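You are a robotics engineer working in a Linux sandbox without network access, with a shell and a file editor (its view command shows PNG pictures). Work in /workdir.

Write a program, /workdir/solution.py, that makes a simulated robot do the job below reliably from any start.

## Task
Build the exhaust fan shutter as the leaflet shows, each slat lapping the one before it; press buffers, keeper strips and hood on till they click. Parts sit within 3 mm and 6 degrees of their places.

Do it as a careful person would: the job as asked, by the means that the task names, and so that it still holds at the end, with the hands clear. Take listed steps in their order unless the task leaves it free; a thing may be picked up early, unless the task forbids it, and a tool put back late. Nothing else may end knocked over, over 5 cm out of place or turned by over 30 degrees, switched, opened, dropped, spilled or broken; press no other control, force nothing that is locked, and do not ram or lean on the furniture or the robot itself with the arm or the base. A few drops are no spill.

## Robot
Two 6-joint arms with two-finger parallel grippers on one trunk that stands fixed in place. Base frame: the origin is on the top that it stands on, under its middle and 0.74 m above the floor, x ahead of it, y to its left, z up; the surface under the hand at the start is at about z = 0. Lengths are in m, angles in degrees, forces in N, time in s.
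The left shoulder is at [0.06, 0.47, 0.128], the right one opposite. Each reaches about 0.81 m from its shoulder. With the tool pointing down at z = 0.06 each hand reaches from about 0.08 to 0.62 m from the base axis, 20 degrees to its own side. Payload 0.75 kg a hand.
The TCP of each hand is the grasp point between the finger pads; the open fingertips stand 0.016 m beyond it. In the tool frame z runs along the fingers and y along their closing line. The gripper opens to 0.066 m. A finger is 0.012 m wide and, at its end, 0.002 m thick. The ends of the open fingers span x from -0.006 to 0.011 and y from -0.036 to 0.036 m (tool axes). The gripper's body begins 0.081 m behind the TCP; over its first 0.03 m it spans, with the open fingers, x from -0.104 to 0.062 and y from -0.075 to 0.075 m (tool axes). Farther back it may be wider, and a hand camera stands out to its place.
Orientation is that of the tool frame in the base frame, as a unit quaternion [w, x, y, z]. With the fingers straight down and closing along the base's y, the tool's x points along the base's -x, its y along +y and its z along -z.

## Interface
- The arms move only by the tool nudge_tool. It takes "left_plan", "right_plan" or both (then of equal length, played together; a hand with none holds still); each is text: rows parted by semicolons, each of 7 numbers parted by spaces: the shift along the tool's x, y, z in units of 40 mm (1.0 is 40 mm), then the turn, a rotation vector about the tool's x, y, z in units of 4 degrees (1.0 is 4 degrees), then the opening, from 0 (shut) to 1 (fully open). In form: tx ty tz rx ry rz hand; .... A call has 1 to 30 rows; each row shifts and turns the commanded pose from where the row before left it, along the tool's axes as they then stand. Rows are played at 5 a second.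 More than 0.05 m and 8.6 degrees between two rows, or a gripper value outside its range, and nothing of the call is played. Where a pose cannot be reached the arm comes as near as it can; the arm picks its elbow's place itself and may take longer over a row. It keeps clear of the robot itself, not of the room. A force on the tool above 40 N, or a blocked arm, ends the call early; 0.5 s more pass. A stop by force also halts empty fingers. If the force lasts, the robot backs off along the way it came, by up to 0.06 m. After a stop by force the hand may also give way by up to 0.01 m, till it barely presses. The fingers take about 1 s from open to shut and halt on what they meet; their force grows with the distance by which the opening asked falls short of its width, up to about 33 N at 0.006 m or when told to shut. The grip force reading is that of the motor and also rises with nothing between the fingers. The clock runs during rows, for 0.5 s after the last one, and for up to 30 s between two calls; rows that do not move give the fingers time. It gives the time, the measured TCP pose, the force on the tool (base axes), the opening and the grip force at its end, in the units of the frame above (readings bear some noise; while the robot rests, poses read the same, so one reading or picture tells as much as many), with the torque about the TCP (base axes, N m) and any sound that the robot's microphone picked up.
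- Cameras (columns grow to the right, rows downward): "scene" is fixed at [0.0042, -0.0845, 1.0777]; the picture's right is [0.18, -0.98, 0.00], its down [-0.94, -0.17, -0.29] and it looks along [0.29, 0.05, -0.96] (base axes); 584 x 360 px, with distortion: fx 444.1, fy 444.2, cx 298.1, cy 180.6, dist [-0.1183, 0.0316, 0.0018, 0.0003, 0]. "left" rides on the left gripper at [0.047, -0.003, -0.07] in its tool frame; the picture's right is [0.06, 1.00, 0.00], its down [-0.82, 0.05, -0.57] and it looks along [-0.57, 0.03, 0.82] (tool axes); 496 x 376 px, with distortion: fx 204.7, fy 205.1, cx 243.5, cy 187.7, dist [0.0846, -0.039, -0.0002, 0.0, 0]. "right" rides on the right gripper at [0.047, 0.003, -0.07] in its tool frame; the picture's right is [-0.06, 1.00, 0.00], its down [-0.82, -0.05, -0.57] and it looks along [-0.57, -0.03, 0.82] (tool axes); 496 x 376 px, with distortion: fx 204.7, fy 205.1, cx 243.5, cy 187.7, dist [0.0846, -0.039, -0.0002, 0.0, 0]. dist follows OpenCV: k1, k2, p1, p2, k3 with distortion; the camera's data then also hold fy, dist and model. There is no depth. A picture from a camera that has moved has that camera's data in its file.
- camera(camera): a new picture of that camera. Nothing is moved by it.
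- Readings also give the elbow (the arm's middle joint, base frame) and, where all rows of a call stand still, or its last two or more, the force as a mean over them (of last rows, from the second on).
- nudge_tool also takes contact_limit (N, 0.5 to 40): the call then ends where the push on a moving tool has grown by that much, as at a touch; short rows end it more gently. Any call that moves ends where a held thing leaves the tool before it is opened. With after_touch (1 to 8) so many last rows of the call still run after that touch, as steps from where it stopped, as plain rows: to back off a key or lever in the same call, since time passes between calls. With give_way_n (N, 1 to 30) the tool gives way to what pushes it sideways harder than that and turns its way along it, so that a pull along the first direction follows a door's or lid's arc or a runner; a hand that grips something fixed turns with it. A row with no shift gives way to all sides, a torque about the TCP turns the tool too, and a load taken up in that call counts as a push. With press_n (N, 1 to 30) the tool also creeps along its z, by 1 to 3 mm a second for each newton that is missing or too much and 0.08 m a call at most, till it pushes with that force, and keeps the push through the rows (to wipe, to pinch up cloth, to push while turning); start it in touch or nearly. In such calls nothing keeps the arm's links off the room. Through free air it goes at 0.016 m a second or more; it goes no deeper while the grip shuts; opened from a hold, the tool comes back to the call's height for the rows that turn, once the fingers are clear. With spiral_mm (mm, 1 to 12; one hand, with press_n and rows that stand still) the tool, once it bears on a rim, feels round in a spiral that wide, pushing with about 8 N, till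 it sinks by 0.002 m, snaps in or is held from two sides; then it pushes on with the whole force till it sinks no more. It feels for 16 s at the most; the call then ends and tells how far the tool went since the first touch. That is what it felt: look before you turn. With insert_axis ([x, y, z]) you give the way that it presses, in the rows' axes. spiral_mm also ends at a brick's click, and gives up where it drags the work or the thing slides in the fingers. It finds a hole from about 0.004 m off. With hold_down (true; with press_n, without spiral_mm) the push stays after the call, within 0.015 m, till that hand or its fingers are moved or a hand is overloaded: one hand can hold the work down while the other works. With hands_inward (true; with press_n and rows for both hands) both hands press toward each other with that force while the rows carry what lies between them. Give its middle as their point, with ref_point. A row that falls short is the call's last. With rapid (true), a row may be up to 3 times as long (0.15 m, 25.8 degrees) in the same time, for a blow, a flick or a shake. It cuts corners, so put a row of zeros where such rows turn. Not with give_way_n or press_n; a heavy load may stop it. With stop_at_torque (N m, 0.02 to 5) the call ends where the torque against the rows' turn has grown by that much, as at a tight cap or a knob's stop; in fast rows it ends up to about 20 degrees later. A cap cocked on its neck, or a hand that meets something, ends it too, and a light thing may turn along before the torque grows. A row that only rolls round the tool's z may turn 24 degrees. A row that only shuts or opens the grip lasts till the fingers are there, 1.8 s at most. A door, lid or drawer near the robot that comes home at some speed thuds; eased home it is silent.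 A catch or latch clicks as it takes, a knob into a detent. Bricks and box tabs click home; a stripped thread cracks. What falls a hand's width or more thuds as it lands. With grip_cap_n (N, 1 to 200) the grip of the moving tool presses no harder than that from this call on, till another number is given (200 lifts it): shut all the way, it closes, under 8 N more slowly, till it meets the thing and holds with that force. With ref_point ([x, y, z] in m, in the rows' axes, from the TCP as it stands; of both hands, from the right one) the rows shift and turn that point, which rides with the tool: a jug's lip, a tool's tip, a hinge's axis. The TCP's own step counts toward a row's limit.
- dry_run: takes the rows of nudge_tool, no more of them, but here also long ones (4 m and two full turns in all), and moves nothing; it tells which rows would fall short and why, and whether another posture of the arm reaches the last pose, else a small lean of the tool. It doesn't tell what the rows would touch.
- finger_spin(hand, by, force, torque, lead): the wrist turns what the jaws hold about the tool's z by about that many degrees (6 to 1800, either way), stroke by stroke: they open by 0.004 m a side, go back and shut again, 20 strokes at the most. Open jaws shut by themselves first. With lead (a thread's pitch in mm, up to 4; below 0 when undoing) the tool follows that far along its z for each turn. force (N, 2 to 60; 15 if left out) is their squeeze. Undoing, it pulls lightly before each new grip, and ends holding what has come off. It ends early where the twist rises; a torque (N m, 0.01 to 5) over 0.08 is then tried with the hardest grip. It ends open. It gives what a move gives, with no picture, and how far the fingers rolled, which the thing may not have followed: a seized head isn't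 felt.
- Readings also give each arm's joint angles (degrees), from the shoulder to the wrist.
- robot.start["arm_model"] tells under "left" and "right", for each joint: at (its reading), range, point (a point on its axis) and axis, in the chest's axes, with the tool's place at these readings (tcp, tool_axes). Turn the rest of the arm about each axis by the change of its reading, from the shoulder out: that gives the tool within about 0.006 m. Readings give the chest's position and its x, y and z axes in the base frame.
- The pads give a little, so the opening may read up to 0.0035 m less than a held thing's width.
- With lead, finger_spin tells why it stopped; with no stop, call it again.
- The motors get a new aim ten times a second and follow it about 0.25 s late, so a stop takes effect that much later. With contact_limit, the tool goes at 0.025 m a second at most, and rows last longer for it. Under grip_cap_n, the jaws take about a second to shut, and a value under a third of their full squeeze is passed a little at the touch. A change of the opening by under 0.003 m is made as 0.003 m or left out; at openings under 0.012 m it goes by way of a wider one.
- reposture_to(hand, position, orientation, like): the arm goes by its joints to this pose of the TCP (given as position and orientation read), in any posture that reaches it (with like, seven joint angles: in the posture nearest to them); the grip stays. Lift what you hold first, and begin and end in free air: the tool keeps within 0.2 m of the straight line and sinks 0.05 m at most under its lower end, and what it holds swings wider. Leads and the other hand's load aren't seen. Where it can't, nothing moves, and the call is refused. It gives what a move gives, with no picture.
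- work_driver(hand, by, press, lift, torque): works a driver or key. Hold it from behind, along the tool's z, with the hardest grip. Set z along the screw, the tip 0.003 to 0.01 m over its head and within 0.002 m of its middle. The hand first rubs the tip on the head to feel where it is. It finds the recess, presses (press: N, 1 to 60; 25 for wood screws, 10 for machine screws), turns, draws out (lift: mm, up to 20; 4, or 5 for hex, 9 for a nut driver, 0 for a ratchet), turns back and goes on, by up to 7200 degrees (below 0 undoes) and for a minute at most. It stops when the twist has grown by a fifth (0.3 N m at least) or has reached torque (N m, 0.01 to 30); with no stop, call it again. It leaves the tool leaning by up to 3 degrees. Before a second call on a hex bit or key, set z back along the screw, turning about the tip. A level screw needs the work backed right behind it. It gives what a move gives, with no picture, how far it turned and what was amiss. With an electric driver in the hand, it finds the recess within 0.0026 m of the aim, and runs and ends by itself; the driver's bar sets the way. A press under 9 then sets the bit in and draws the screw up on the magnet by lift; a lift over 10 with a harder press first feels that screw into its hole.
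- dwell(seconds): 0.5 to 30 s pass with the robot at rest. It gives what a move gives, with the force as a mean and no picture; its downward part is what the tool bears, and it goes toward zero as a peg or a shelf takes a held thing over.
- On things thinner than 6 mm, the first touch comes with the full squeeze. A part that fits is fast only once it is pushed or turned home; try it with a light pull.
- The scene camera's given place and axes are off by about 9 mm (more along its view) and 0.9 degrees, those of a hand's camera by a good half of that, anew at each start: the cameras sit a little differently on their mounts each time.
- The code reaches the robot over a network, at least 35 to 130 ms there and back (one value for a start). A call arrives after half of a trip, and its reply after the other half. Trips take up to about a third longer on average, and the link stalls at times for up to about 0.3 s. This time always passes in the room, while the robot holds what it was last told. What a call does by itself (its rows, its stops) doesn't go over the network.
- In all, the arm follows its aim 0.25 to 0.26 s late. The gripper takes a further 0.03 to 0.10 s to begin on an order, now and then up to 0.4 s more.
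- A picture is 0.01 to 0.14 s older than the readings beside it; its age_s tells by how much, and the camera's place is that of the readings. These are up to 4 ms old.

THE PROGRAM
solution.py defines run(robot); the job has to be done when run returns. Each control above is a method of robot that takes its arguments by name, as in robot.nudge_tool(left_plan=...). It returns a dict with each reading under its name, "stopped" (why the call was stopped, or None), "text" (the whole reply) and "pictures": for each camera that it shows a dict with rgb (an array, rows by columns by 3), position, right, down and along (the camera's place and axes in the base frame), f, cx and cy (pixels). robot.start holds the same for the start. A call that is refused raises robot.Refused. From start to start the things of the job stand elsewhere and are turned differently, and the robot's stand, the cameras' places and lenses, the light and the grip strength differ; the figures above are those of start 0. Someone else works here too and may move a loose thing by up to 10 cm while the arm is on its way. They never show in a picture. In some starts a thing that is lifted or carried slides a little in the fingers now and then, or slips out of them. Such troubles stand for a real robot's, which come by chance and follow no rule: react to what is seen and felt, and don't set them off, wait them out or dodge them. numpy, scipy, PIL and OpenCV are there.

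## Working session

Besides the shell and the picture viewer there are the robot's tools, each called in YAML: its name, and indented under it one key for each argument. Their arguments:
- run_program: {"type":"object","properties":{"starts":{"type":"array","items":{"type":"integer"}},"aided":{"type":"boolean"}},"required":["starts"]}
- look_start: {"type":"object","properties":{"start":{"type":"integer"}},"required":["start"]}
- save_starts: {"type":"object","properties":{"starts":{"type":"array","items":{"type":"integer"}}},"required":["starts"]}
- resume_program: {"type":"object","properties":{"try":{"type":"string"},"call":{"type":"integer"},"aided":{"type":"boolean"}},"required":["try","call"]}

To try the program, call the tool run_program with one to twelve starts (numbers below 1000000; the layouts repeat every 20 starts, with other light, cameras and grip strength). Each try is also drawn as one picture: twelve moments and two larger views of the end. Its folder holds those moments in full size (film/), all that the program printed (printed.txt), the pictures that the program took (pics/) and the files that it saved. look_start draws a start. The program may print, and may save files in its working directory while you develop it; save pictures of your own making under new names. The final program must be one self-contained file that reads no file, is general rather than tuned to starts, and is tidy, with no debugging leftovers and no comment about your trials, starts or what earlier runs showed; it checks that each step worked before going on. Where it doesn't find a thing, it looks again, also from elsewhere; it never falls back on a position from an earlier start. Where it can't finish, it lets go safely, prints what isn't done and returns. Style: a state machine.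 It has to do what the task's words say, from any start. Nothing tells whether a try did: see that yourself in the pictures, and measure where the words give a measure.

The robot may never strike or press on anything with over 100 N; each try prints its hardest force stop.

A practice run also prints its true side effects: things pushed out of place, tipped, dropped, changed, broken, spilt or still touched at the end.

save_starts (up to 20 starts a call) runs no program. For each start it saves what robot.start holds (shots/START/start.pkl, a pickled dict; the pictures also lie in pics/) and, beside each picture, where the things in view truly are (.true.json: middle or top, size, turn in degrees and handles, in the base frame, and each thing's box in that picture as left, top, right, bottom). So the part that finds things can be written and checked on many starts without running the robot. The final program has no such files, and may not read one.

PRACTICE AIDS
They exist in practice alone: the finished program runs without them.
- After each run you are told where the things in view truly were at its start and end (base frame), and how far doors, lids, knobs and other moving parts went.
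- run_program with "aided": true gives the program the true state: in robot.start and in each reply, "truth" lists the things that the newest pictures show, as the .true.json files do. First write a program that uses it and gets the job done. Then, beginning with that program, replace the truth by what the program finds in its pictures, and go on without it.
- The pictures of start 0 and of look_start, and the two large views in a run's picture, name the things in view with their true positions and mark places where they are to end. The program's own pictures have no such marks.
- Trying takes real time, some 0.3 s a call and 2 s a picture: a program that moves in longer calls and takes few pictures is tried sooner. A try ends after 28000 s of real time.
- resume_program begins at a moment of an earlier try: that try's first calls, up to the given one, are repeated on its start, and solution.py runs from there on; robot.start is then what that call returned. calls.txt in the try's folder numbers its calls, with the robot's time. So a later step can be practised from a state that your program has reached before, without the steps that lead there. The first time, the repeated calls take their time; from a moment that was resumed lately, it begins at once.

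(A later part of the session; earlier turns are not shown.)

```bash
cd /workdir; cat src/hand.py src/plan.py
```

```text
from src.parts import *

# The joints stick until their command leads them by this much; the shoulder's share grows with its load.
DEAD_BAND = np.radians([0.14, 0.135, 0.42, 0.18, 0.22, 0.15])
STIFFNESS = np.array([340.0, 340, 340, 110, 110, 110])
JOINT_NOISE = np.radians([0.06, 0.1, 0.12, 0.1, 0.12, 0.12])
WAIST_LIMIT = 76.3
TOUCH = 9.0
FINGERTIPS = np.array([[0.004, 0, TIP]])


class Trouble(Exception):
    """A step did not go as it should."""


def finger_points(opening):
    """Points on the fingers, in the tool's axes."""
    rings = [(16, (-1, 4, 9), (0, 2.3)), (11, (-2.8, 10), (0.5, 4.3)), (6, (-4.5, 11), (1, 6.3)), (-4, (-8, 13), (2, 10.4)),
             (-14, (-12, 15), (3, 14.4)), (-35, (-20, 21), (23,))]
    return np.array([(x, side * (y + opening / 2 / MM), z) for z, xs, ys in rings for x in xs for y in ys for side in (-1, 1)]) * MM


# Points on the gripper's body and its camera, in the tool's axes.
BODY_POINTS = np.array([(x, y, z) for x in (-104, -20, 62) for y in range(-75, 76, 25) for z in (-81, -130)]
                       + [(66, y, -62) for y in (-22, 22)] + [(x, y, -52) for x in (-28, 32) for y in (-55, 55)]
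                       + [(x, y, -220) for x in (-45, 45) for y in (-45, 45)]) * MM


class Hand(Body):
    """One arm: moves its fingers to true poses, in spite of the friction in its joints."""

    def __init__(self, robot, side):
        super().__init__(robot.start, side)
        self.robot, self.reply = robot, robot.start
        self.q = self.joints(self.reply)
        self.command, self.sent, self.band = self.q.copy(), self.q.copy(), DEAD_BAND.copy()
        self.opening = FULL_OPENING
        self.clicks = 0
        self.mirror = np.array([1, np.sign(self.shoulder[1]), 1])
        self.find_fingers(self.reply["pictures"][side])
        self.blank = self.view(self.reply["pictures"][side], self.reply)

    @property
    def T(self):
        return self.tool(self.q)

    @property
    def width(self):
        return self.reply[self.side + "_gripper_width"]

    @property
    def force(self):
        return np.array(self.reply[self.side + "_wrist_force"])

    @property
    def shoulder(self):
        return self.chain.points[1]

    def call(self, control, **arguments):
        """Uses one of the robot's controls, and counts the clicks that are heard meanwhile."""
        try:
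            reply = getattr(self.robot, control)(**arguments)
        except self.robot.Refused as refusal:
            raise Trouble(f"{control} was refused: {refusal}") from refusal
        self.clicks += sum(line.count("snap") + line.count("click") for line in reply["text"].splitlines() if "heard" in line)
        return reply

    def look(self):
        return self.view(self.call("camera", camera=self.side)["pictures"][self.side], self.reply)

    def joints_for(self, T, near=None):
        """The readings at which the fingers are truly at T, or None if that is not well within reach."""
        base, hand = self.ends(self.errors)
        goal = inv(base) @ T @ inv(hand)
        wrist = goal[:3, 3] - 0.2 * goal[:3, 2] - self.shoulder
        if np.linalg.norm(wrist) > 0.594 or np.linalg.norm(wrist[:2]) < 0.1:
            return None
        q = near
        if near is None:
            q, home = self.chain.zero.copy(), self.chain.points[4] - self.shoulder
            q[0] += (np.arctan2(wrist[1], wrist[0]) - np.arctan2(home[1], home[0])) * self.chain.axes[0, 2]
            now, _, axes = self.chain.links(q)
            q[5] += rotvec(goal[:3, :3] @ now[:3, :3].T) @ axes[5]
        q = self.chain.inverse(goal, q)
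        if q is None:
            return None
        q = q - self.offsets(q, self.errors)
        if near is None:
            q[5] = (q[5] + np.pi) % (2 * np.pi) - np.pi
        low, high = self.chain.range.T
        return q if np.all((q > low + 0.04) & (q < high - 0.04)) and abs(np.degrees(q[0])) < WAIST_LIMIT else None

    def strain(self, *poses):
        """How awkward some poses are for the arm: 0 if all are easy, infinite if one is out of reach."""
        worst = 0
        for T in poses:
            q = self.joints_for(T)
            if q is None:
                return np.inf
            degrees = np.abs(np.degrees(q))
            waist = ramp(degrees[0], 68, 75) + 6 * ramp(degrees[0], 74, WAIST_LIMIT)
            worst = max(worst, waist + ramp(degrees[2], 40, 10) + ramp(degrees[4], 35, 15) + ramp(degrees[5], 150, 173))
        return worst

    def path(self, q, T, step):
        """Joint angles along the straight way from q to T, eased at both ends."""
        end = self.joints_for(T)
        if end is None:
            raise Trouble("a pose is out of reach")
        start = self.tool(q)
        count = max(np.linalg.norm(T[:3, 3] - start[:3, 3]) / step, np.abs(end - q).max() / np.radians(9) * min(2, 0.035 / step))
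        count = int(count * 1.15) + 2
        pace = np.minimum(np.minimum(np.arange(count) + 1, count - np.arange(count)), 3)
        way, near = [], q
        for share in np.cumsum(pace) / pace.sum():
            blend = q + (end - q) * share
            near = self.joints_for(pose(self.tool(blend)[:3, :3], start[:3, 3] + (T[:3, 3] - start[:3, 3]) * share), near)
            way.append(blend if near is None else near)
            near = way[-1]
        return way

    def way(self, poses, step=0.035):
        way = []
        for T in poses:
            if T is poses[-1] or np.abs(gap(T, self.tool(way[-1] if way else self.q))).max() > 2 * MM:
                way += self.path(way[-1] if way else self.q, T, step)
        return way

    def bands(self, q):
        load = abs(self.chain.weight_torque(q)[1])
        return self.band * (1, max(load, 2), 1, 1, 1, 1)

    def play(self, commands):
        """Sends joint commands as rows."""
        rows, aim = [], self.chain.forward(self.command)
        for command in commands:
            whole = gap(self.chain.forward(command), aim)
            count = int(max(np.linalg.norm(whole[:3]) / 0.048, np.linalg.norm(whole[3:]) / np.radians(8.4))) + 1
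            for _ in range(count):
                local = both(aim[:3, :3].T) @ whole / count
                rows.append(np.r_[local[:3] / 0.04, np.degrees(local[3:]) / 4, self.opening / FULL_OPENING])
                aim = nudged(aim, whole / count)
        self.command = self.sent = commands[-1]
        for first in range(0, len(rows), 30):
            plan = "; ".join(" ".join(f"{value:.6f}" for value in row) for row in rows[first:first + 30])
            self.reply = self.call("nudge_tool", **{self.side + "_plan": plan})
            self.q = self.joints(self.reply)
            if self.reply["stopped"] or "out of reach" in self.reply["text"]:
                self.command = self.q.copy()
                raise Trouble(f"the {self.side} arm was stopped: {self.reply['stopped'] or 'out of reach'}")

    def follow(self, way, free=True):
        """Leads the joints along a way. In free air, what they then lag by corrects the model of their friction."""
        commands, command, reached, sense = [], self.command, self.q, np.zeros(6)
        before, slack = self.q, self.command - self.q
        for q in way:
            moves = np.abs(q - reached) > np.radians(0.04)
            sense = np.where(moves, np.sign(q - reached), sense)
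            command, reached = np.where(moves, q + sense * self.bands(q), command), np.where(moves, q, reached)
            commands.append(command)
        self.play(commands)
        if free:
            short = (reached - self.q) * sense
            stuck = (sense != 0) & (np.abs(self.q - before) < np.radians(0.04))
            self.command = self.command - sense * np.where(stuck, short + np.radians(0.03), 0.7 * short)
            reverse = (slack * sense < -0.5 * self.bands(self.q)) & (np.abs(way[-1] - before).max() < np.radians(4))
            self.band = np.clip(self.band * (1 + 0.15 * reverse * short / self.bands(self.q)), 0.6 * DEAD_BAND, 1.5 * DEAD_BAND)

    def move(self, T, step, free=True):
        self.follow(self.path(self.q, T, step), free)

    def back_off(self, distance):
        """Draws the fingers back along themselves, or as nearly so as the arm reaches."""
        ways = [distance * unit(way + swerve * self.mirror) for swerve in (0, 0.3 * X, 0.3 * Y) for way in (-self.T[:3, 2], Z)]
        self.move(min((pose(p=way) @ self.T for way in ways), key=lambda T: self.strain(T) == np.inf), step=distance / 4)

    def settle(self, T, points, tolerance, tries=8):
        """Creeps to T until some points of the tool are within (level, upright) mm of where T puts them, or rest on something."""
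        scale = np.tile(1 / (np.array(tolerance)[[0, 0, 1]] * MM), len(points))
        for _ in range(tries):
            now = self.T
            miss = (apply(T, points) - apply(now, points)).ravel() * scale
            lean = gap(T, now)[3:] / np.radians(1.5)
            if max(np.abs(miss).max(), np.abs(lean).max()) < 1 or self.force[2] > TOUCH and miss[2::3].mean() < 1:
                break
            J = self.chain.jacobian(self.q)
            J = np.vstack([np.vstack([J[:3] - skew(p) @ J[3:] for p in points @ now[:3, :3].T]) * scale[:, None], J[3:] / np.radians(1.5)])
            miss, best = np.r_[miss, lean], None
            lead = (self.command - self.q) / self.bands(self.q)
            for chosen in itertools.product((0, 1), repeat=6):
                chosen = np.array(chosen, bool)
                step = np.linalg.solve((J * chosen).T @ (J * chosen) + np.eye(6) * 1e3, (J * chosen).T @ miss)
                noise = JOINT_NOISE * chosen * (1.5 - 0.5 * np.clip(lead * np.sign(step), -1, 1))
                cost = ((J @ step - miss) ** 2).sum() + 0.3 * ((J * noise) ** 2).sum()
                if np.abs(step).max() > np.radians(0.05) and (best is None or cost < best[0]):
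                    best = cost, step
            if best is None:
                break
            self.follow([self.q + best[1]] * 2, free=self.force[2] < TOUCH)

    def lower(self, T, points, level, stride=3 * MM, up=Z):
        """Creeps down to T, holding some points of the tool on their lines. Returns by how much it was kept short."""
        free, stalls, lead = self.force[2], 0, 0
        short = (apply(self.T, points) - apply(T, points)).mean(0) @ up
        for _ in range(int(short / stride) + 6):
            if short < 0.7 * MM:
                break
            self.settle(pose(p=max(0, short - stride) * up) @ T, points, (level, 0.6), 1)
            before, short = short, (apply(self.T, points) - apply(T, points)).mean(0) @ up
            stalls = stalls + 1 if before - short < 0.3 * min(before, stride) else 0
            lead = lead + self.sent - self.command if stalls else 0
            note("      lower", short * 1e3, gap(self.T, T) * np.repeat([1e3, 57.3], 3), "F", self.force)  #DEV
            if self.force[2] - free > (TOUCH, 5, 2, -np.inf)[stalls]:
                break
        self.command = self.command + lead
        return short

    def push(self, force, rows=4):
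        """Bears with a force (base axes) on what the tool touches."""
        goal = self.q + self.chain.jacobian(self.q)[:3].T @ force / STIFFNESS
        self.play([self.command + (goal - self.command) * min(1, (k + 1) / (rows - 1)) for k in range(rows)])

    def relax(self):
        self.push(np.zeros(3), 2)

    def grip(self, opening):
        self.opening = float(np.clip(opening, 0, FULL_OPENING))
        self.play([self.command] * 3)
from src.scene import *

CRUISING_HEIGHT = 0.075
FRAME_HOME = np.array([0.275, 0.045, 180])
LEANS = (0, 10, -10, 20, -20, 28, -28, 35, -40)
PAD_GIVE = 1.1 * MM


def cheapest(options, extra):
    """Of some (cost, item), the one that costs least with extra(item) added, which is dear to reckon."""
    best = np.inf, None
    for cost, item in sorted(options, key=lambda option: option[0]):
        if cost >= best[0]:
            break
        best = min(best, (cost + extra(item), item), key=lambda option: option[0])
    return best


def footprint(half):
    """Points all over a level rectangle."""
    points = np.stack(np.meshgrid(*(np.linspace(-h, h, int(h / 0.004) + 1) for h in half), [0]), -1)
    return points.reshape(-1, 3)


def tilt(T):
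    return angle(T[:3, 2], Z)


def slant(T):
    return angle(T[:3, 2], -Z)


class Grasp:
    """A way to grip a part from above, with the camera looking along the handle."""

    def __init__(self, handle, way, offset, lean, roll):
        self.handle, self.way, self.offset, self.lean, self.roll = handle, way, offset, lean, roll

    def at(self, P):
        """The tool's pose for a part at P, the part's width between the fingers, and the way up from there."""
        axis = self.way * P[:3, :3] @ self.handle.axis
        across = unit(np.cross(-Z, axis))
        upright = np.c_[np.cross(across, -Z), across, -Z] @ turn(X, self.roll)
        across, up, R = upright[:, 1], -upright[:, 2], upright @ turn(Y, self.lean)
        section = apply(P, self.handle.section) + self.offset * axis
        side, height = section @ across, section @ up
        widest = min(height[side > side.max() - 2.5 * MM].max(), height[side < side.min() + 2.5 * MM].max())
        tips = min(height.min() + self.handle.clear, widest - self.handle.bite) + 5 * MM * abs(R[:, 0] @ up)
        pinch = min(height.mean(), tips + 6 * MM)
        touch = section.mean(0) + across * ((side.max() + side.min()) / 2 - side.mean()) + up * (pinch - height.mean())
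        return pose(R, touch + R[:, 2] * (tips - pinch) / (R[:, 2] @ up) - R @ FINGERTIPS[0]), np.ptp(side), up


def grasps(kind, P):
    """The grasps of a part at P, each with its cost."""
    leans, rolls = LEANS[:9 if kind is BUFFER else 7], (0, 12, -12) if kind in (SLAT, KEEPER, HOOD) and tilt(P) > 9 else (0,)
    return [(abs(lean) / 15 + abs(roll) / 24 + 0.25 * rank + 1.5 * (kind is FRAME and handle is not kind.handles[0]),
             Grasp(handle, way, offset, lean, roll))
            for handle in kind.handles if abs(P[2, :3] @ handle.axis) < 0.45
            for way, (rank, offset), lean, roll in itertools.product((1, -1), enumerate(handle.offsets), leans, rolls)]


def squared(kind, held):
    """A part's pose in the tool once the pads have turned it flat against them, if it is nearly so."""
    facing = held[:3, np.abs(held[1, :3]).argmax()]
    facing = facing * np.sign(facing[1])
    if kind is BUFFER or angle(facing, Y) > 18:
        return held
    pads = pose(p=FINGERTIPS[0] - 3 * MM * Z)
    return pads @ pose(rot(np.cross(facing, Y))) @ inv(pads) @ held


def unrest(kind, P):
    """How far a part that is let go at P is from standing: 0 if it stands, 4 if it will lie, 8 on its head."""
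    if kind is not BUFFER:
        return min(angle(P[2, :3], R[2]) / 10 + 4 * (R[2, 2] < 0.9) for R, _ in kind.rests)
    return min(abs(tilt(P) - rest) / 12 + rest / 22.5 + 9 * (abs(tilt(P) - rest) > 28) for rest in (0, 90, 180))


class Planner:
    """Chooses the poses of the hands."""

    def __init__(self, scene, hands):
        self.scene, self.hands, self.failed = scene, hands, []

    def effort(self, hand, T, opening, margin=0.0):
        """The cost of a pose: for an awkward posture, for coming near things, and for having failed before."""
        cost = hand.strain(T)
        if cost == np.inf:
            return cost
        fingers = margin + 1 * MM - self.scene.room(apply(T, finger_points(opening)))
        body = margin + 8 * MM - self.scene.room(apply(T, BODY_POINTS))
        again = sum(4 * np.exp(-np.sum((gap(T, other) / np.repeat([0.012, 0.3], 3)) ** 2)) for other in self.failed)
        return cost + np.clip(fingers, 0, 6 * MM).sum() / (10 * MM) + max(body.max(), 0) / (3 * MM) + again

    def vantage(self, hand, corners, azimuth, dip=22):
        """A pose from which a hand's camera sees some corners, looking about that way and `dip` degrees off straight down."""
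        def stand(option):
            swing, tip, aim, roll, distance = option
            R = turn(Z, azimuth + swing) @ turn(X, roll) @ DOWN @ turn(Y, aim - dip - tip)
            return pose(R, corners.mean(0) - R @ (turn(Y, -aim) @ Z * distance + hand.mount[:3, 3]))

        def extra(option):
            T = stand(option)
            hidden = 12 * np.mean(~hand.blank.shows(hand.blank.project(apply(inv(T @ hand.mount), corners))))
            return hidden + self.effort(hand, T, FULL_OPENING, 0.025)

        options = itertools.product((0, 20, -20, 45, -45, 90, -90, 180), (0, 15, -15), (18, 27), (0, 20, -20), np.arange(0.13, 0.29, 0.03))
        cost, best = cheapest([(abs(o[0]) / 40 + abs(o[1]) / 15 + abs(o[3]) / 15 + o[4] / 0.07, o) for o in options], extra)
        note("  vantage", hand.side, cost, best)  #DEV
        if cost > 14:
            raise Trouble("there is no place to look from")
        return stand(best)

    def route(self, hand, T, load):
        """The joint angles of a way to T that stays high and clear of the tall things, with some points of a load."""
        points = np.vstack([BODY_POINTS, finger_points(FULL_OPENING), load])
        first, last = (raised(P, max(0, CRUISING_HEIGHT - apply(P, points)[:, 2].min())) for P in (hand.T, T))
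        wanted = min(0.025, *(self.scene.elbow_room(apply(P, points)).min() - 2 * MM for P in (hand.T, T)))
        hubs = [(x, P[1, 3], max(first[2, 3], last[2, 3]) + lift) for lift in (0, 0.05) for x in (0.28, 0.22, 0.34) for P in (last, first)]
        best = -np.inf, None
        for stops in [[]] + [[pose(P[:3, :3], hub) for P in (first, last)] for hub in hubs]:
            stops = [P for P in [first] + stops + [last] if hand.joints_for(P) is not None]
            way = hand.way(stops + [T])
            room = min(self.scene.elbow_room(apply(hand.tool(q), points)).min() for q in way)
            best = max(best, (room, way), key=lambda option: option[0])
            if room > wanted:
                break
        return best[1]

    def frame_sites(self):
        """The best few places for the frame, each with its cost: on bare mat, where both hands reach all of it."""
        space, sites = self.scene.open_space(), []
        for shift in itertools.product(np.arange(-30, 41, 10) * MM, np.arange(-30, 41, 5) * MM, (0, -6, 6)):
            x, y, yaw = FRAME_HOME + shift
            site = pose(turn(Z, yaw), (x, y, 0))
            under = apply(site, footprint(FRAME.size[:2] / 2))
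            cramped = max(0, 0.014 - space[self.scene.cells(under)].min()) / (2 * MM)
            sites.append((self.remoteness(site) + cramped + 60 * np.mean(self.scene.ground(under) > 4 * MM), site))
        return sorted(sites, key=lambda site: site[0])[:6]

    @staticmethod
    def remoteness(T):
        """How far a frame at T is from where the hands reach it best; up to 1 is near enough."""
        return np.linalg.norm(np.r_[T[:2, 3] - FRAME_HOME[:2], wrap(heading(T) - FRAME_HOME[2])] / (0.016, 0.018, 12))

    def delivery(self, hand, held, width, goals):
        """The cheapest of some (cost, pose) to which a hand can bring a part."""
        options = [(cost + 0.1 * max(0, slant(P @ inv(held)) - 22), P) for cost, P in goals if slant(P @ inv(held)) < 38]
        return cheapest(options, lambda P: self.effort(hand, P @ inv(held), width + 3 * MM) + hand.strain(raised(P, 0.05) @ inv(held)))

    @staticmethod
    def detour(kind, held):
        """The cost of a grip that cannot deliver: the part has to be handed over or set down first."""
        if kind is not BUFFER and slant(held) > 60:
            return 8 + 4 * ramp(abs(held[0, 3]), 0.045, 0.02)
        return 12 + min(unrest(kind, pose(DOWN @ turn(Y, lean)) @ held) for lean in LEANS)

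    def pick(self, kind, P, goals):
        """The hand, grasp and opening with which to pick up a part at P."""
        sunk = max(0, np.median(self.scene.ground(apply(P, 1.6 * kind.corners))).clip(0, BOARD_TOP) * (kind is BUFFER)
                   - apply(P, kind.shape.corners)[:, 2].min())

        def extra(option):
            hand, grasp, spare = option
            T, width, _ = grasp.at(P)
            cost = self.effort(hand, raised(T, sunk), width + spare) + hand.strain(raised(T, 0.05))
            if cost == np.inf:
                return cost
            held = squared(kind, inv(T) @ P)
            return cost + min(self.delivery(hand, held, width, goals)[0], self.detour(kind, held))

        options = [(cost + narrow, (hand, grasp, spare)) for cost, grasp in grasps(kind, P) for hand in self.hands
                   for narrow, spare in ((0, 0.013), (0.8, 0.007))]
        cost, best = cheapest(options, extra)
        if best is None:
            raise Trouble(f"the {kind.name} is out of reach")
        note("  pick", best[0].side, cost, best[1].way, best[1].offset, best[1].lean, best[1].roll, best[2], "sunk", sunk)  #DEV
        return best

    def parking(self, hand, kind, held, width, helper):
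        """A pose in which to set a part down on bare ground, upright if it can be, where `helper` reaches it."""
        outline = footprint(kind.size[:2] / 2 + (0.03 if kind is BUFFER else 0.012))
        points = np.vstack([apply(held, kind.shape.corners), finger_points(width)])
        stances = [(unrest(kind, pose(R) @ held), R) for lean in LEANS for roll in (0, 6, -6) for R in [DOWN @ turn(X, roll) @ turn(Y, lean)]]
        stances = sorted(stances, key=lambda stance: stance[0])[:3]
        options = []
        for spot in grid((0.14, -0.42), (0.47, 0.43), 0.025).reshape(-1, 2):
            away = np.linalg.norm(spot - hand.T[:2, 3]) / 0.2 + 8 * ramp(np.linalg.norm(spot - helper.shoulder[:2]), 0.48, 0.66)
            for yaw in range(0, 360, 30):
                under = apply(pose(turn(Z, yaw), np.r_[spot, 0]), outline)
                heights = self.scene.ground(under)
                level = min(np.median(heights), BOARD_TOP)
                rough = 30 * np.mean((np.abs(heights - level) > 3 * MM) | self.scene.over_frame(under, 0.1 * self.scene.frame_lost))
                for cost, R in stances:
                    R = turn(Z, yaw) @ R
                    T = pose(R, np.r_[spot - (R @ apply(held, kind.middle))[:2], level - (points @ R[2]).min()])
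                    options.append((cost + away + rough, T))
        cost, T = cheapest(options, lambda T: self.effort(hand, raised(T, 1 * MM), width + 0.008) + hand.strain(raised(T, 0.05)))
        note("  parking", cost, T)  #DEV
        if T is None:
            raise Trouble(f"there is nowhere to set the {kind.name} down")
        return T

    def poke(self, hand, point, along):
        """A pose in which the shut fingertips touch a point, lying across a part that runs `along` that heading."""
        options = []
        for yaw, lean, roll in itertools.product((90, -90, 45, -45, 135, -135), (0, 8, -8, 16, -16, 24, -24), (0, 10, -10)):
            R = turn(Z, along + yaw) @ DOWN @ turn(Y, lean) @ turn(X, roll)
            options.append((abs(abs(yaw) - 90) / 45 + abs(lean) / 8 + abs(roll) / 8, pose(R, point - R @ (FINGERTIPS[0] - np.sign(lean) * 3 * MM * X))))
        T = cheapest(options, lambda T: self.effort(hand, raised(T, 4 * MM), 0) + hand.strain(raised(T, 0.04)))[1]
        if T is None:
            raise Trouble("a peg is out of reach")
        return T

    def meeting(self, giver, held, taker, kind, goals):
        """Where the giver is to hold out a part, and the taker's pose in the part's axes."""
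        fingers = apply(inv(held), finger_points(0.04))
        takes = []
        for cost, grasp in grasps(kind, np.eye(4)):
            G, width, _ = grasp.at(np.eye(4))
            apart = np.linalg.norm(apply(G, finger_points(width + 0.014))[:, None] - fingers, axis=2).min()
            takes.append((cost + 8 * ramp(apart, 0.035, 0.01) + min(self.delivery(taker, inv(G), width, goals)[0], 10), G))
        options = []
        for cost, G in sorted(takes, key=lambda take: take[0])[:4]:
            down = unit(G[:3, 2] + held[2, :3])
            across = unit(np.cross(down, X))
            level = np.c_[np.cross(across, down), across, down].T
            for x, y, yaw, roll in itertools.product((0.25, 0.32), (-0.16, -0.08, 0, 0.08, 0.16), range(0, 360, 20), (0, 12, -12)):
                P = pose(turn(Z, yaw) @ turn(X, roll) @ DOWN @ level, (x, y, 0.13))
                if (P @ G)[1, 2] * taker.shoulder[1] < -0.6 * np.linalg.norm((P @ G)[:2, 2]) * abs(taker.shoulder[1]):
                    options.append((cost + abs(roll) / 12 + abs(wrap(2 * yaw)) / 80 + 1.0 * self.scene.over_frame(P[:3, 3]), (P, G)))

        def extra(option):
            P, G = option
            return (self.effort(giver, P @ inv(held), FULL_OPENING) + giver.strain(P @ inv(held) @ pose(p=-0.07 * Z))
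                    + self.effort(taker, P @ G, FULL_OPENING) + taker.strain(P @ G @ pose(p=-0.09 * Z)))

        cost, best = cheapest(options, extra)
        note("  meeting", cost, best)  #DEV
        if best is None:
            raise Trouble("the hands cannot meet")
        return best
```

```bash
cd /workdir; cat src/body.py src/world.py src/seek.py src/scene.py
```

```text
from src.kin import *
from src.view import *

FULL_OPENING = 0.066
TIP = 0.016
USUAL_LOAD = np.array([0, 4.5, 3, 0, 0, 0])
# Spread of an arm's unknown errors: joint offsets, give under its weight, place of its base, place of its camera.
ERROR_SPREAD = np.r_[np.radians([1.0, 1.5, 1.5, 3.0, 3.0, 3.0]), np.radians([0.3, 0.3, 1.0, 1.0]),
                     [3 * MM] * 3, np.radians([0.3] * 2), [1.2 * MM] * 3, np.radians([0.5] * 3)]


class Fingers:
    """The outline of the two open fingers in the tool's axes, in the manner of a Shape."""

    tint, spacing = "black", 4.0
    OUTLINE = np.array([(15.1, 14.4, -14), (8.8, 2.3, 16), (-0.95, 0, 16), (-17.65, 4.6, -30)]) * MM

    @classmethod
    def edges(cls, eye, spacing):
        share = np.linspace(0.07, 0.95, 16)[:, None]
        points, across = [], []
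        for side in (-1, 1):
            outline = (cls.OUTLINE + Y * FULL_OPENING / 2) * (1, side, 1)
            for head, tail in (outline[:2], outline[2:]):
                points.append(head + (tail - head) * share)
                rays = points[-1] - eye
                across.append(side * unit(np.cross(rays, tail - head)) * np.linalg.norm(rays, axis=1)[:, None])
        return np.vstack(points), np.vstack(across), np.ones(4 * len(share), bool)

    @classmethod
    def covers(cls, opening):
        """Closed outlines round all that the fingers and their knuckles hide from the camera."""
        finger = [(11, 2, 17.5), (9, -1, 17.5), (-2, -1, 17.5), (-10.3, 1, -6), (-18.7, 3, -30), (-27, 3, -54), (0, 0.5, -82),
                  (22, 27, -44), (16.4, 14.6, -14)]
        knuckle = [(32, 8, -51), (32.3, 19.5, -52), (30.5, 24.5, -54), (26, 27, -57), (22, 27.5, -60), (19, 29, -70),
                   (10, 34, -79), (10, 2, -79)]
        return [(np.array(outline) * MM + Y * opening / 2) * (1, side, 1) for outline in (finger, knuckle) for side in (-1, 1)]


class Body:
    """Where an arm's fingers and camera truly are, given its readings."""

    def __init__(self, start, side):
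        self.side = side
        self.chain = Chain(start["arm_model"][side], start["chest position"])
        self.gain = colour_gain(start["pictures"][side]["rgb"])
        self.told_mount = inv(self.read_pose(start)) @ self.told_camera(start["pictures"][side])
        self.mount = self.told_mount
        self.errors = np.zeros(len(ERROR_SPREAD))

    def read_pose(self, reply):
        w, x, y, z = reply[self.side + "_orientation"]
        return pose(Rotation.from_quat([x, y, z, w]).as_matrix(), reply[self.side + "_position"])

    @staticmethod
    def told_camera(picture):
        axes = np.c_[picture["right"], picture["down"], picture["along"]]
        return pose(Rotation.from_matrix(axes).as_matrix(), picture["position"])

    def joints(self, reply):
        """The joint angles of a reply, refined by the finer reading of the tool's pose."""
        q = np.radians(reply[self.side + "_joint angles"])[JOINTS]
        weight = np.repeat([1 / (0.1 * MM), 1 / np.radians(0.04)], 3)
        J, miss = self.chain.jacobian(q) * weight[:, None], gap(self.read_pose(reply), self.chain.forward(q)) * weight
        return q + np.linalg.solve(J.T @ J + np.eye(6) / np.radians(0.1) ** 2, J.T @ miss)

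    def find_fingers(self, picture):
        """Learns from the open fingers in a picture how the camera sits on the hand."""
        view = View(picture, self.gain)
        found = view.fit(Fingers, inv(self.told_mount), np.diag(np.repeat([6 * MM, np.radians(0.3)], 3) ** 2))
        if found:
            self.mount = inv(found.T)
        return found

    def offsets(self, q, errors):
        return errors[:6] + np.r_[0, errors[6:10], 0] * (self.chain.weight_torque(q) - USUAL_LOAD)

    def ends(self, errors):
        base = nudged(pose(p=self.chain.points[1]), np.r_[errors[10:15], 0]) @ pose(p=-self.chain.points[1])
        return base, nudged(np.eye(4), errors[15:])

    def tool(self, q, errors=None):
        errors = self.errors if errors is None else errors
        base, hand = self.ends(errors)
        return base @ self.chain.forward(q + self.offsets(q, errors)) @ hand

    def camera(self, q, errors=None):
        return self.tool(q, errors) @ self.mount

    def view(self, picture, reply):
        """A picture as a View, with the stance of the arm that took it."""
        view = View(picture, self.gain)
        for outline in Fingers.covers(reply[self.side + "_gripper_width"]):
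            view.hide(apply(inv(self.mount), outline))
        q = self.joints(reply)
        camera = self.camera(q)
        slopes = np.array([gap(self.camera(q, self.errors + d), camera) for d in 1e-5 * np.eye(len(self.errors))]).T / 1e-5
        view.stance = SimpleNamespace(body=self, q=q, slopes=slopes)
        return view
from src.body import *

# What one picture's reckoned camera pose may be off by, however well the arm's errors are known.
VIEW_NOISE = np.diag(np.repeat([0.4 * MM, np.radians(0.12)], 3) ** 2)
SHAPE_NOISE = np.diag(np.repeat([0.3 * MM, np.radians(0.2)], 3) ** 2)


def spread(shift, height, tilt, yaw):
    """The covariance of a pose, from its uncertainties in mm and degrees."""
    return np.diag(np.r_[np.array([shift, shift, height]) * MM, np.radians([tilt, tilt, yaw])] ** 2)


def both(R):
    return np.kron(np.eye(2), R)


class Place:
    """Where a thing stands for as long as nothing moves it."""

    def __init__(self, T, doubt):
        self.T, self.guess, self.doubt, self.cov, self.slot = T, T, doubt, doubt, None


class World:
    """Estimates the arms' errors and the places of things together, from all that the cameras have seen."""

    def __init__(self, bodies):
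        self.bodies, self.places, self.sightings = bodies, [], []
        self.cov = np.diag(np.tile(ERROR_SPREAD, len(bodies)) ** 2)

    def columns(self, stance):
        return len(ERROR_SPREAD) * self.bodies.index(stance.body) + np.arange(len(ERROR_SPREAD))

    def model(self, stance, place):
        """A place's pose in the camera's axes, its slopes by the arm's errors and by the place, and its noise."""
        camera = stance.body.camera(stance.q)
        into = both(camera[:3, :3].T)
        lever = np.eye(6)
        lever[:3, 3:] = -skew(place.T[:3, 3] - camera[:3, 3])
        return inv(camera) @ place.T, np.c_[-into @ lever @ stance.slopes, into], into @ lever @ VIEW_NOISE @ lever.T @ into.T

    def expect(self, view, place):
        """A place's pose in the camera's axes, and the covariance of that."""
        T, slopes, noise = self.model(view.stance, place)
        columns = self.columns(view.stance)
        if place.slot is None:
            cov = block_diag(self.cov[np.ix_(columns, columns)], place.doubt)
        else:
            columns = np.r_[columns, place.slot]
            cov = self.cov[np.ix_(columns, columns)]
        return T, slopes @ cov @ slopes.T + noise

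    def add(self, view, place, fit):
        if place.slot is None:
            place.slot = len(self.bodies) * len(ERROR_SPREAD) + 6 * len(self.places) + np.arange(6)
            self.places.append(place)
        self.sightings.append((view.stance, place, fit))
        self.solve()

    def solve(self):
        count = len(self.bodies) * len(ERROR_SPREAD)
        for turn_number in range(5):
            normal = block_diag(np.diag(np.tile(ERROR_SPREAD, len(self.bodies)) ** -2), *(np.linalg.inv(p.doubt) for p in self.places))
            pull = normal @ np.concatenate([-b.errors for b in self.bodies] + [gap(p.guess, p.T) for p in self.places])
            for stance, place, fit in self.sightings:
                T, slopes, noise = self.model(stance, place)
                miss = gap(fit.measured, T)
                weight = np.linalg.solve(fit.information @ (noise + SHAPE_NOISE) + np.eye(6), fit.information)
                fit.chi = miss @ weight @ miss  #DEV
                if turn_number or fit is not self.sightings[-1][2]:
                    weight = weight / (1 + miss @ weight @ miss / 25)
                columns = np.r_[self.columns(stance), place.slot]
                normal[np.ix_(columns, columns)] += slopes.T @ weight @ slopes
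                pull[columns] += slopes.T @ weight @ miss
            self.cov = np.linalg.inv(normal)
            step = self.cov @ pull
            for body, part in zip(self.bodies, np.split(step[:count], len(self.bodies))):
                body.errors = body.errors + part
            for place in self.places:
                place.T, place.cov = nudged(place.T, step[place.slot]), self.cov[np.ix_(place.slot, place.slot)]
            if turn_number and np.abs(step).max() < 1e-3:
                break
from src.hand import *

TABLE = np.array([[0.05, -0.64], [0.70, 0.64]])
UNSEEN = 0.25


def grid(low, high, cell):
    return np.stack(np.meshgrid(*(np.arange(a, b, cell) for a, b in zip(low, high)), indexing="ij"), -1)


def tint_at(view, tint, spots, level, blur=0.0):
    """A tint as the view shows it at some spots of a level, and which of them it shows at all."""
    points = np.concatenate([spots, np.full(spots.shape[:-1] + (1,), level)], -1)
    camera = view.camera
    pixels = view.project(apply(inv(camera), points))
    steep = np.linalg.norm(spots - camera[:2, 3], axis=-1) < 1.5 * (camera[2, 3] - level)
    return view.read(view.tint(tint, blur), pixels), view.shows(pixels) & steep


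def templates(shape, cell):
    """For each yaw, a filter that answers to the shape's tint within its outline from above, and to none around it."""
    middle = (shape.corners.min(0) + shape.corners.max(0)) / 2
    half = int((np.linalg.norm(np.ptp(shape.corners, axis=0)[:2]) / 2 + 0.02) / cell)
    spots = grid([-half, -half], [half + 1, half + 1], 1) * cell + middle[:2]
    met = shape.cast(5 * Z, np.c_[spots.reshape(-1, 2), np.full(spots[..., 0].size, -5)])[1]
    inside = (shape.tints[met] == shape.tint).reshape(spots.shape[:2])
    away = cv2.distanceTransform((~inside).astype(np.uint8), cv2.DIST_L2, 3) * cell
    around = (away > 0.004) & (away < 0.018)
    kernel = (inside / inside.sum() - around / around.sum()).astype(np.float32)
    return [(yaw, cv2.warpAffine(kernel, cv2.getRotationMatrix2D((half, half), yaw, 1), kernel.shape))
            for yaw in (np.arange(0, 180, 6.0) if half * cell > 0.04 else [0.0])]


def leads(view, kind, near=None):
    """Spots at which a view has something of a kind's tint and outline, the likeliest first."""
    cell, level = (2 * MM if kind is BUFFER else 3 * MM), 0.007 + kind.size[2] / 2
    spots = grid(*(TABLE if near is None else (near[:2] - 0.24, near[:2] + 0.24)), cell)
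    tint, seen = tint_at(view, kind.shape.tint, spots, level)
    tint = np.where(seen, tint, UNSEEN).astype(np.float32)
    yaws, kernels = zip(*templates(kind.shape, cell))
    scores = np.array([cv2.GaussianBlur(cv2.filter2D(tint, -1, kernel), (0, 0), 0.8) for kernel in kernels])
    best, found = scores.max(0), []
    if near is not None:
        best[np.linalg.norm(spots - near[:2], axis=2) > 0.12] = 0
    while len(found) < 8 and best.max() > 0.27:
        at = np.unravel_index(best.argmax(), best.shape)
        lead = SimpleNamespace(kind=kind, score=best[at], point=np.r_[spots[at], level], yaw=yaws[scores[:, at[0], at[1]].argmax()])
        local = (spots - spots[at]) @ turn(Z, lead.yaw)[:2, :2]
        best[np.all(np.abs(local) < kind.size[:2] * (0.75, 0.5) + 0.006, 2)] = 0
        found.append(lead)
    return found


def merit(view, kind, fit):
    """A fit's worth, less something if the part's pins are not where it puts them."""
    if fit is None:
        return 0
    pixels = view.project(apply(fit.T, kind.pins))
    black = view.read(view.tint("black"), pixels)[view.shows(pixels)]
    return worth(fit) - 0.15 * np.sum(1 - black) / max(len(black), 1)


def resting(kind, R, middle, shift, lax=1):
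    """The place of a part that lies about as R turns it, with its middle known to `shift` mm; `lax` times as loosely as usual."""
    if kind is FRAME:
        return Place(pose(R, middle * (1, 1, 0)), spread(shift, 0.2, 0.05, 4))
    doubt = spread(shift, shift, 1, 15 if kind is BUFFER else 4)
    across = unit(np.cross(Z, R[:, 0] + 1e-3 * R[:, 2]))
    axes = np.c_[np.cross(across, Z), across]
    doubt[3:, 3:] += axes @ np.diag((lax * np.radians(kind.wobble)) ** 2) @ axes.T
    return Place(pose(R, middle - R @ kind.middle), doubt)


def try_rest(world, view, kind, point, R, blockers, lax):
    """Fits a kind, turned by R, at the point of a lead."""
    camera = view.camera
    ray = (point - camera[:3, 3]) / (camera[2, 3] - point[2])
    middle = point + ray * (point[2] - (kind is not FRAME) * 0.007 - np.ptp(kind.shape.corners @ R[2]) / 2)
    T, cov = world.expect(view, resting(kind, R, middle, 1, lax))
    ray = camera[:3, :3].T @ ray
    sideways = 1.5 * MM if kind is BUFFER else 4 * MM
    cov = block_diag(lax * sideways ** 2 * np.eye(3) + (lax * 9 * MM) ** 2 * np.outer(ray, ray), cov[3:, 3:])
    return view.fit(kind.shape, T, cov, blockers)


def hollowness(view, T, end):
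    """How much darker than its rim the middle of one end face of a buffer at T is."""
    around = np.linspace(0, 2 * np.pi, 12, endpoint=False)
    rings = np.array([np.c_[r * np.cos(around), r * np.sin(around), np.full(12, 6 + 6 * end)] for r in (1.0, 4.2)]) * MM
    middle, rim = np.median(view.read(view.image, view.project(apply(T, rings)))[..., 0], 1)
    return np.log((rim + 8) / (middle + 8))
from src.seek import *

CELL = 2.5 * MM
MAT_TOP = 1.5 * MM
CLUTTER_TOP = 0.022
LEAFLET_LEAN = 0.4
FRAME_BULK = Shape([box(-109, 109, -99, 99, 0, 6, ""), box(-93, 93, -99, 99, 0, 44, "")])
# The camera's pole and the arms' own feet: x, y, radius and height.
POSTS = np.array([(0, 0, 0.06, 1.0), (0.06, 0.47, 0.075, 0.2), (0.06, -0.47, 0.075, 0.2)])


class Scene:
    """What is known of the table: the frame with the parts seated in it, the bare ground and the leaflet."""

    def __init__(self, world):
        self.world, self.frame, self.frame_misses = world, None, 0
        self.seated, self.riders, self.assembly = [], [], FRAME.shape
        self.spots = grid(*TABLE, CELL)
        self.mat, self.board, self.paper, self.screen = np.zeros((4,) + self.spots.shape[:2], np.float32)
        self.leaflet_foot = np.full(self.spots.shape[1], 9.0)

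    def add_seated(self, kind, T):
        self.seated.append((kind, T))
        solids = [moved(solid, at) for part, at in self.seated for solid in part.solids]
        self.riders, self.assembly = [(Shape(solids), None)], Shape(FRAME.solids + solids)

    @property
    def frame_lost(self):
        return self.frame_misses > 1

    def over_frame(self, points, margin=0.0):
        if self.frame is None:
            return np.zeros(points.shape[:-1], bool)
        local = (points[..., :2] - self.frame.T[:2, 3]) @ self.frame.T[:2, :2]
        return np.all(np.abs(local) < FRAME.size[:2] / 2 + margin, -1)

    def chart(self, view):
        """Notes where a view shows bare mat, bare board, paper and the screen. What earlier views showed there fades."""
        for layer, tint, level in ((self.mat, "mat", MAT_TOP), (self.board, "wood", BOARD_TOP), (self.paper, "pale", 0),
                                   (self.screen, "green", 0.02)):
            found, seen = tint_at(view, tint, self.spots, level)
            if layer is self.screen:
                found = cv2.morphologyEx(cv2.medianBlur(found * seen, 3), cv2.MORPH_CLOSE, np.ones((27, 27)))
            if self.frame:
                near = seen & self.over_frame(self.spots, 0.07)
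                eye, *spots = apply(inv(self.frame.T), np.vstack([view.camera[:3, 3], np.insert(self.spots[near], 2, level, 1)]))
                seen[near] = FRAME_BULK.cast(eye, np.reshape(spots, (-1, 3)) - eye)[0] > 1
            layer[seen] = np.maximum(0.7 * layer, found)[seen]
            layer[self.over_frame(self.spots, 3 * MM)] = tint == "mat"

    def chart_anew(self, views):
        for layer in (self.mat, self.board, self.paper, self.screen):
            layer[:] = 0
        for view in views:
            self.chart(view)
        sheet = cv2.blur(self.paper * (np.maximum(self.mat, self.board) < 0.5), (9, 9)) > 0.35
        sheet = cv2.morphologyEx(sheet.astype(np.uint8), cv2.MORPH_CLOSE, np.ones((9, 9)))
        sheet = cv2.morphologyEx(sheet, cv2.MORPH_OPEN, np.ones((33, 49)))
        self.leaflet_foot = minimum_filter1d(np.where(sheet.any(0), self.spots[sheet.argmax(0), 0, 0], 9), 9)

    def cells(self, points):
        return tuple(np.clip(np.round((points[:, :2] - TABLE[0]) / CELL).astype(int), 0, np.array(self.mat.shape) - 1).T)

    def ground(self, points):
        """The height of what lies under some points, the frame left aside."""
        mat, board, screen = (ramp(layer[self.cells(points)], 0.15, 0.45) for layer in (self.mat, self.board, self.screen))
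        return np.maximum(board * BOARD_TOP + (1 - board) * (1 - mat) * CLUTTER_TOP, screen * CLUTTER_TOP)

    def open_space(self):
        """How far each cell is from the boards and the screen."""
        taken = cv2.morphologyEx((np.maximum(self.board, self.screen) > 0.4).astype(np.uint8), cv2.MORPH_OPEN, np.ones((3, 3)))
        return (cv2.distanceTransform(1 - taken, cv2.DIST_L2, 5) - cv2.distanceTransform(taken, cv2.DIST_L2, 5)) * CELL

    def elbow_room(self, points):
        """How far points stay from the tall things."""
        leaflet = self.leaflet_foot[self.cells(points)[1]] + LEAFLET_LEAN * points[:, 2] - points[:, 0] - 0.01
        posts = np.maximum(np.linalg.norm(points[:, None, :2] - POSTS[:, :2], axis=2) - POSTS[:, 2], points[:, 2:] - POSTS[:, 3])
        return np.minimum(leaflet, posts.min(1))

    def room(self, points):
        """How far points stay from everything."""
        room = points[:, 2] - self.ground(points)
        near = self.over_frame(points, 0.01)
        if near.any():
            built = self.assembly.clearance(apply(inv(self.frame.T), points[near]))
            room[near] = np.minimum(room[near], np.maximum(built, points[near, 2] - FRAME.size[2] - 0.03))
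        return np.minimum(room, self.elbow_room(points))

    def blockers(self, view, kind):
        """What may hide a thing of this kind in a view."""
        return self.riders if kind is FRAME else [(self.assembly, inv(view.camera) @ self.frame.T)]

    def is_loose(self, lead):
        """Whether a lead can be anything but the frame or a part that is seated in it."""
        if lead.kind is FRAME or not self.over_frame(lead.point):
            return True
        seats = [(self.frame.T @ T)[:2, 3] for kind, T in self.seated if kind is lead.kind]
        return lead.kind.shape.tint != "pale" and all(np.linalg.norm(lead.point[:2] - seat) > 0.025 for seat in seats)

    def sight(self, view, kind, place, least=0.68, blockers=()):
        """Looks for a thing at its place in a view, and learns from it. Tells whether it was there."""
        T, cov = self.world.expect(view, place)
        fit = view.fit(kind.shape, T, 2 * cov, self.blockers(view, kind) + list(blockers), 0.76)
        note("  sight", kind.name, view, kind, fit, T)  #DEV
        there = worth(fit) > least and fit.count >= 25
        if there:
            self.world.add(view, place, fit)
        return there

    def sight_frame(self, view, blockers=()):
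        """Finds the frame in a view, close by or a little way off."""
        for shift in (0, 8, 20):
            place = Place(self.frame.T, spread(shift, 0.2, 0.05, shift / 2)) if shift else self.frame
            if self.sight(view, FRAME, place, 0.68 + 0.003 * shift, blockers):
                self.frame, self.frame_misses = place, 0
                return True
        self.frame_misses += 1
        return False

    def touch_frame(self):
        """The frame has been touched and may have crept."""
        self.frame = Place(pose(turn(Z, heading(self.frame.T)), self.frame.T[:3, 3] * (1, 1, 0)), spread(2, 0.2, 0.05, 1))
```

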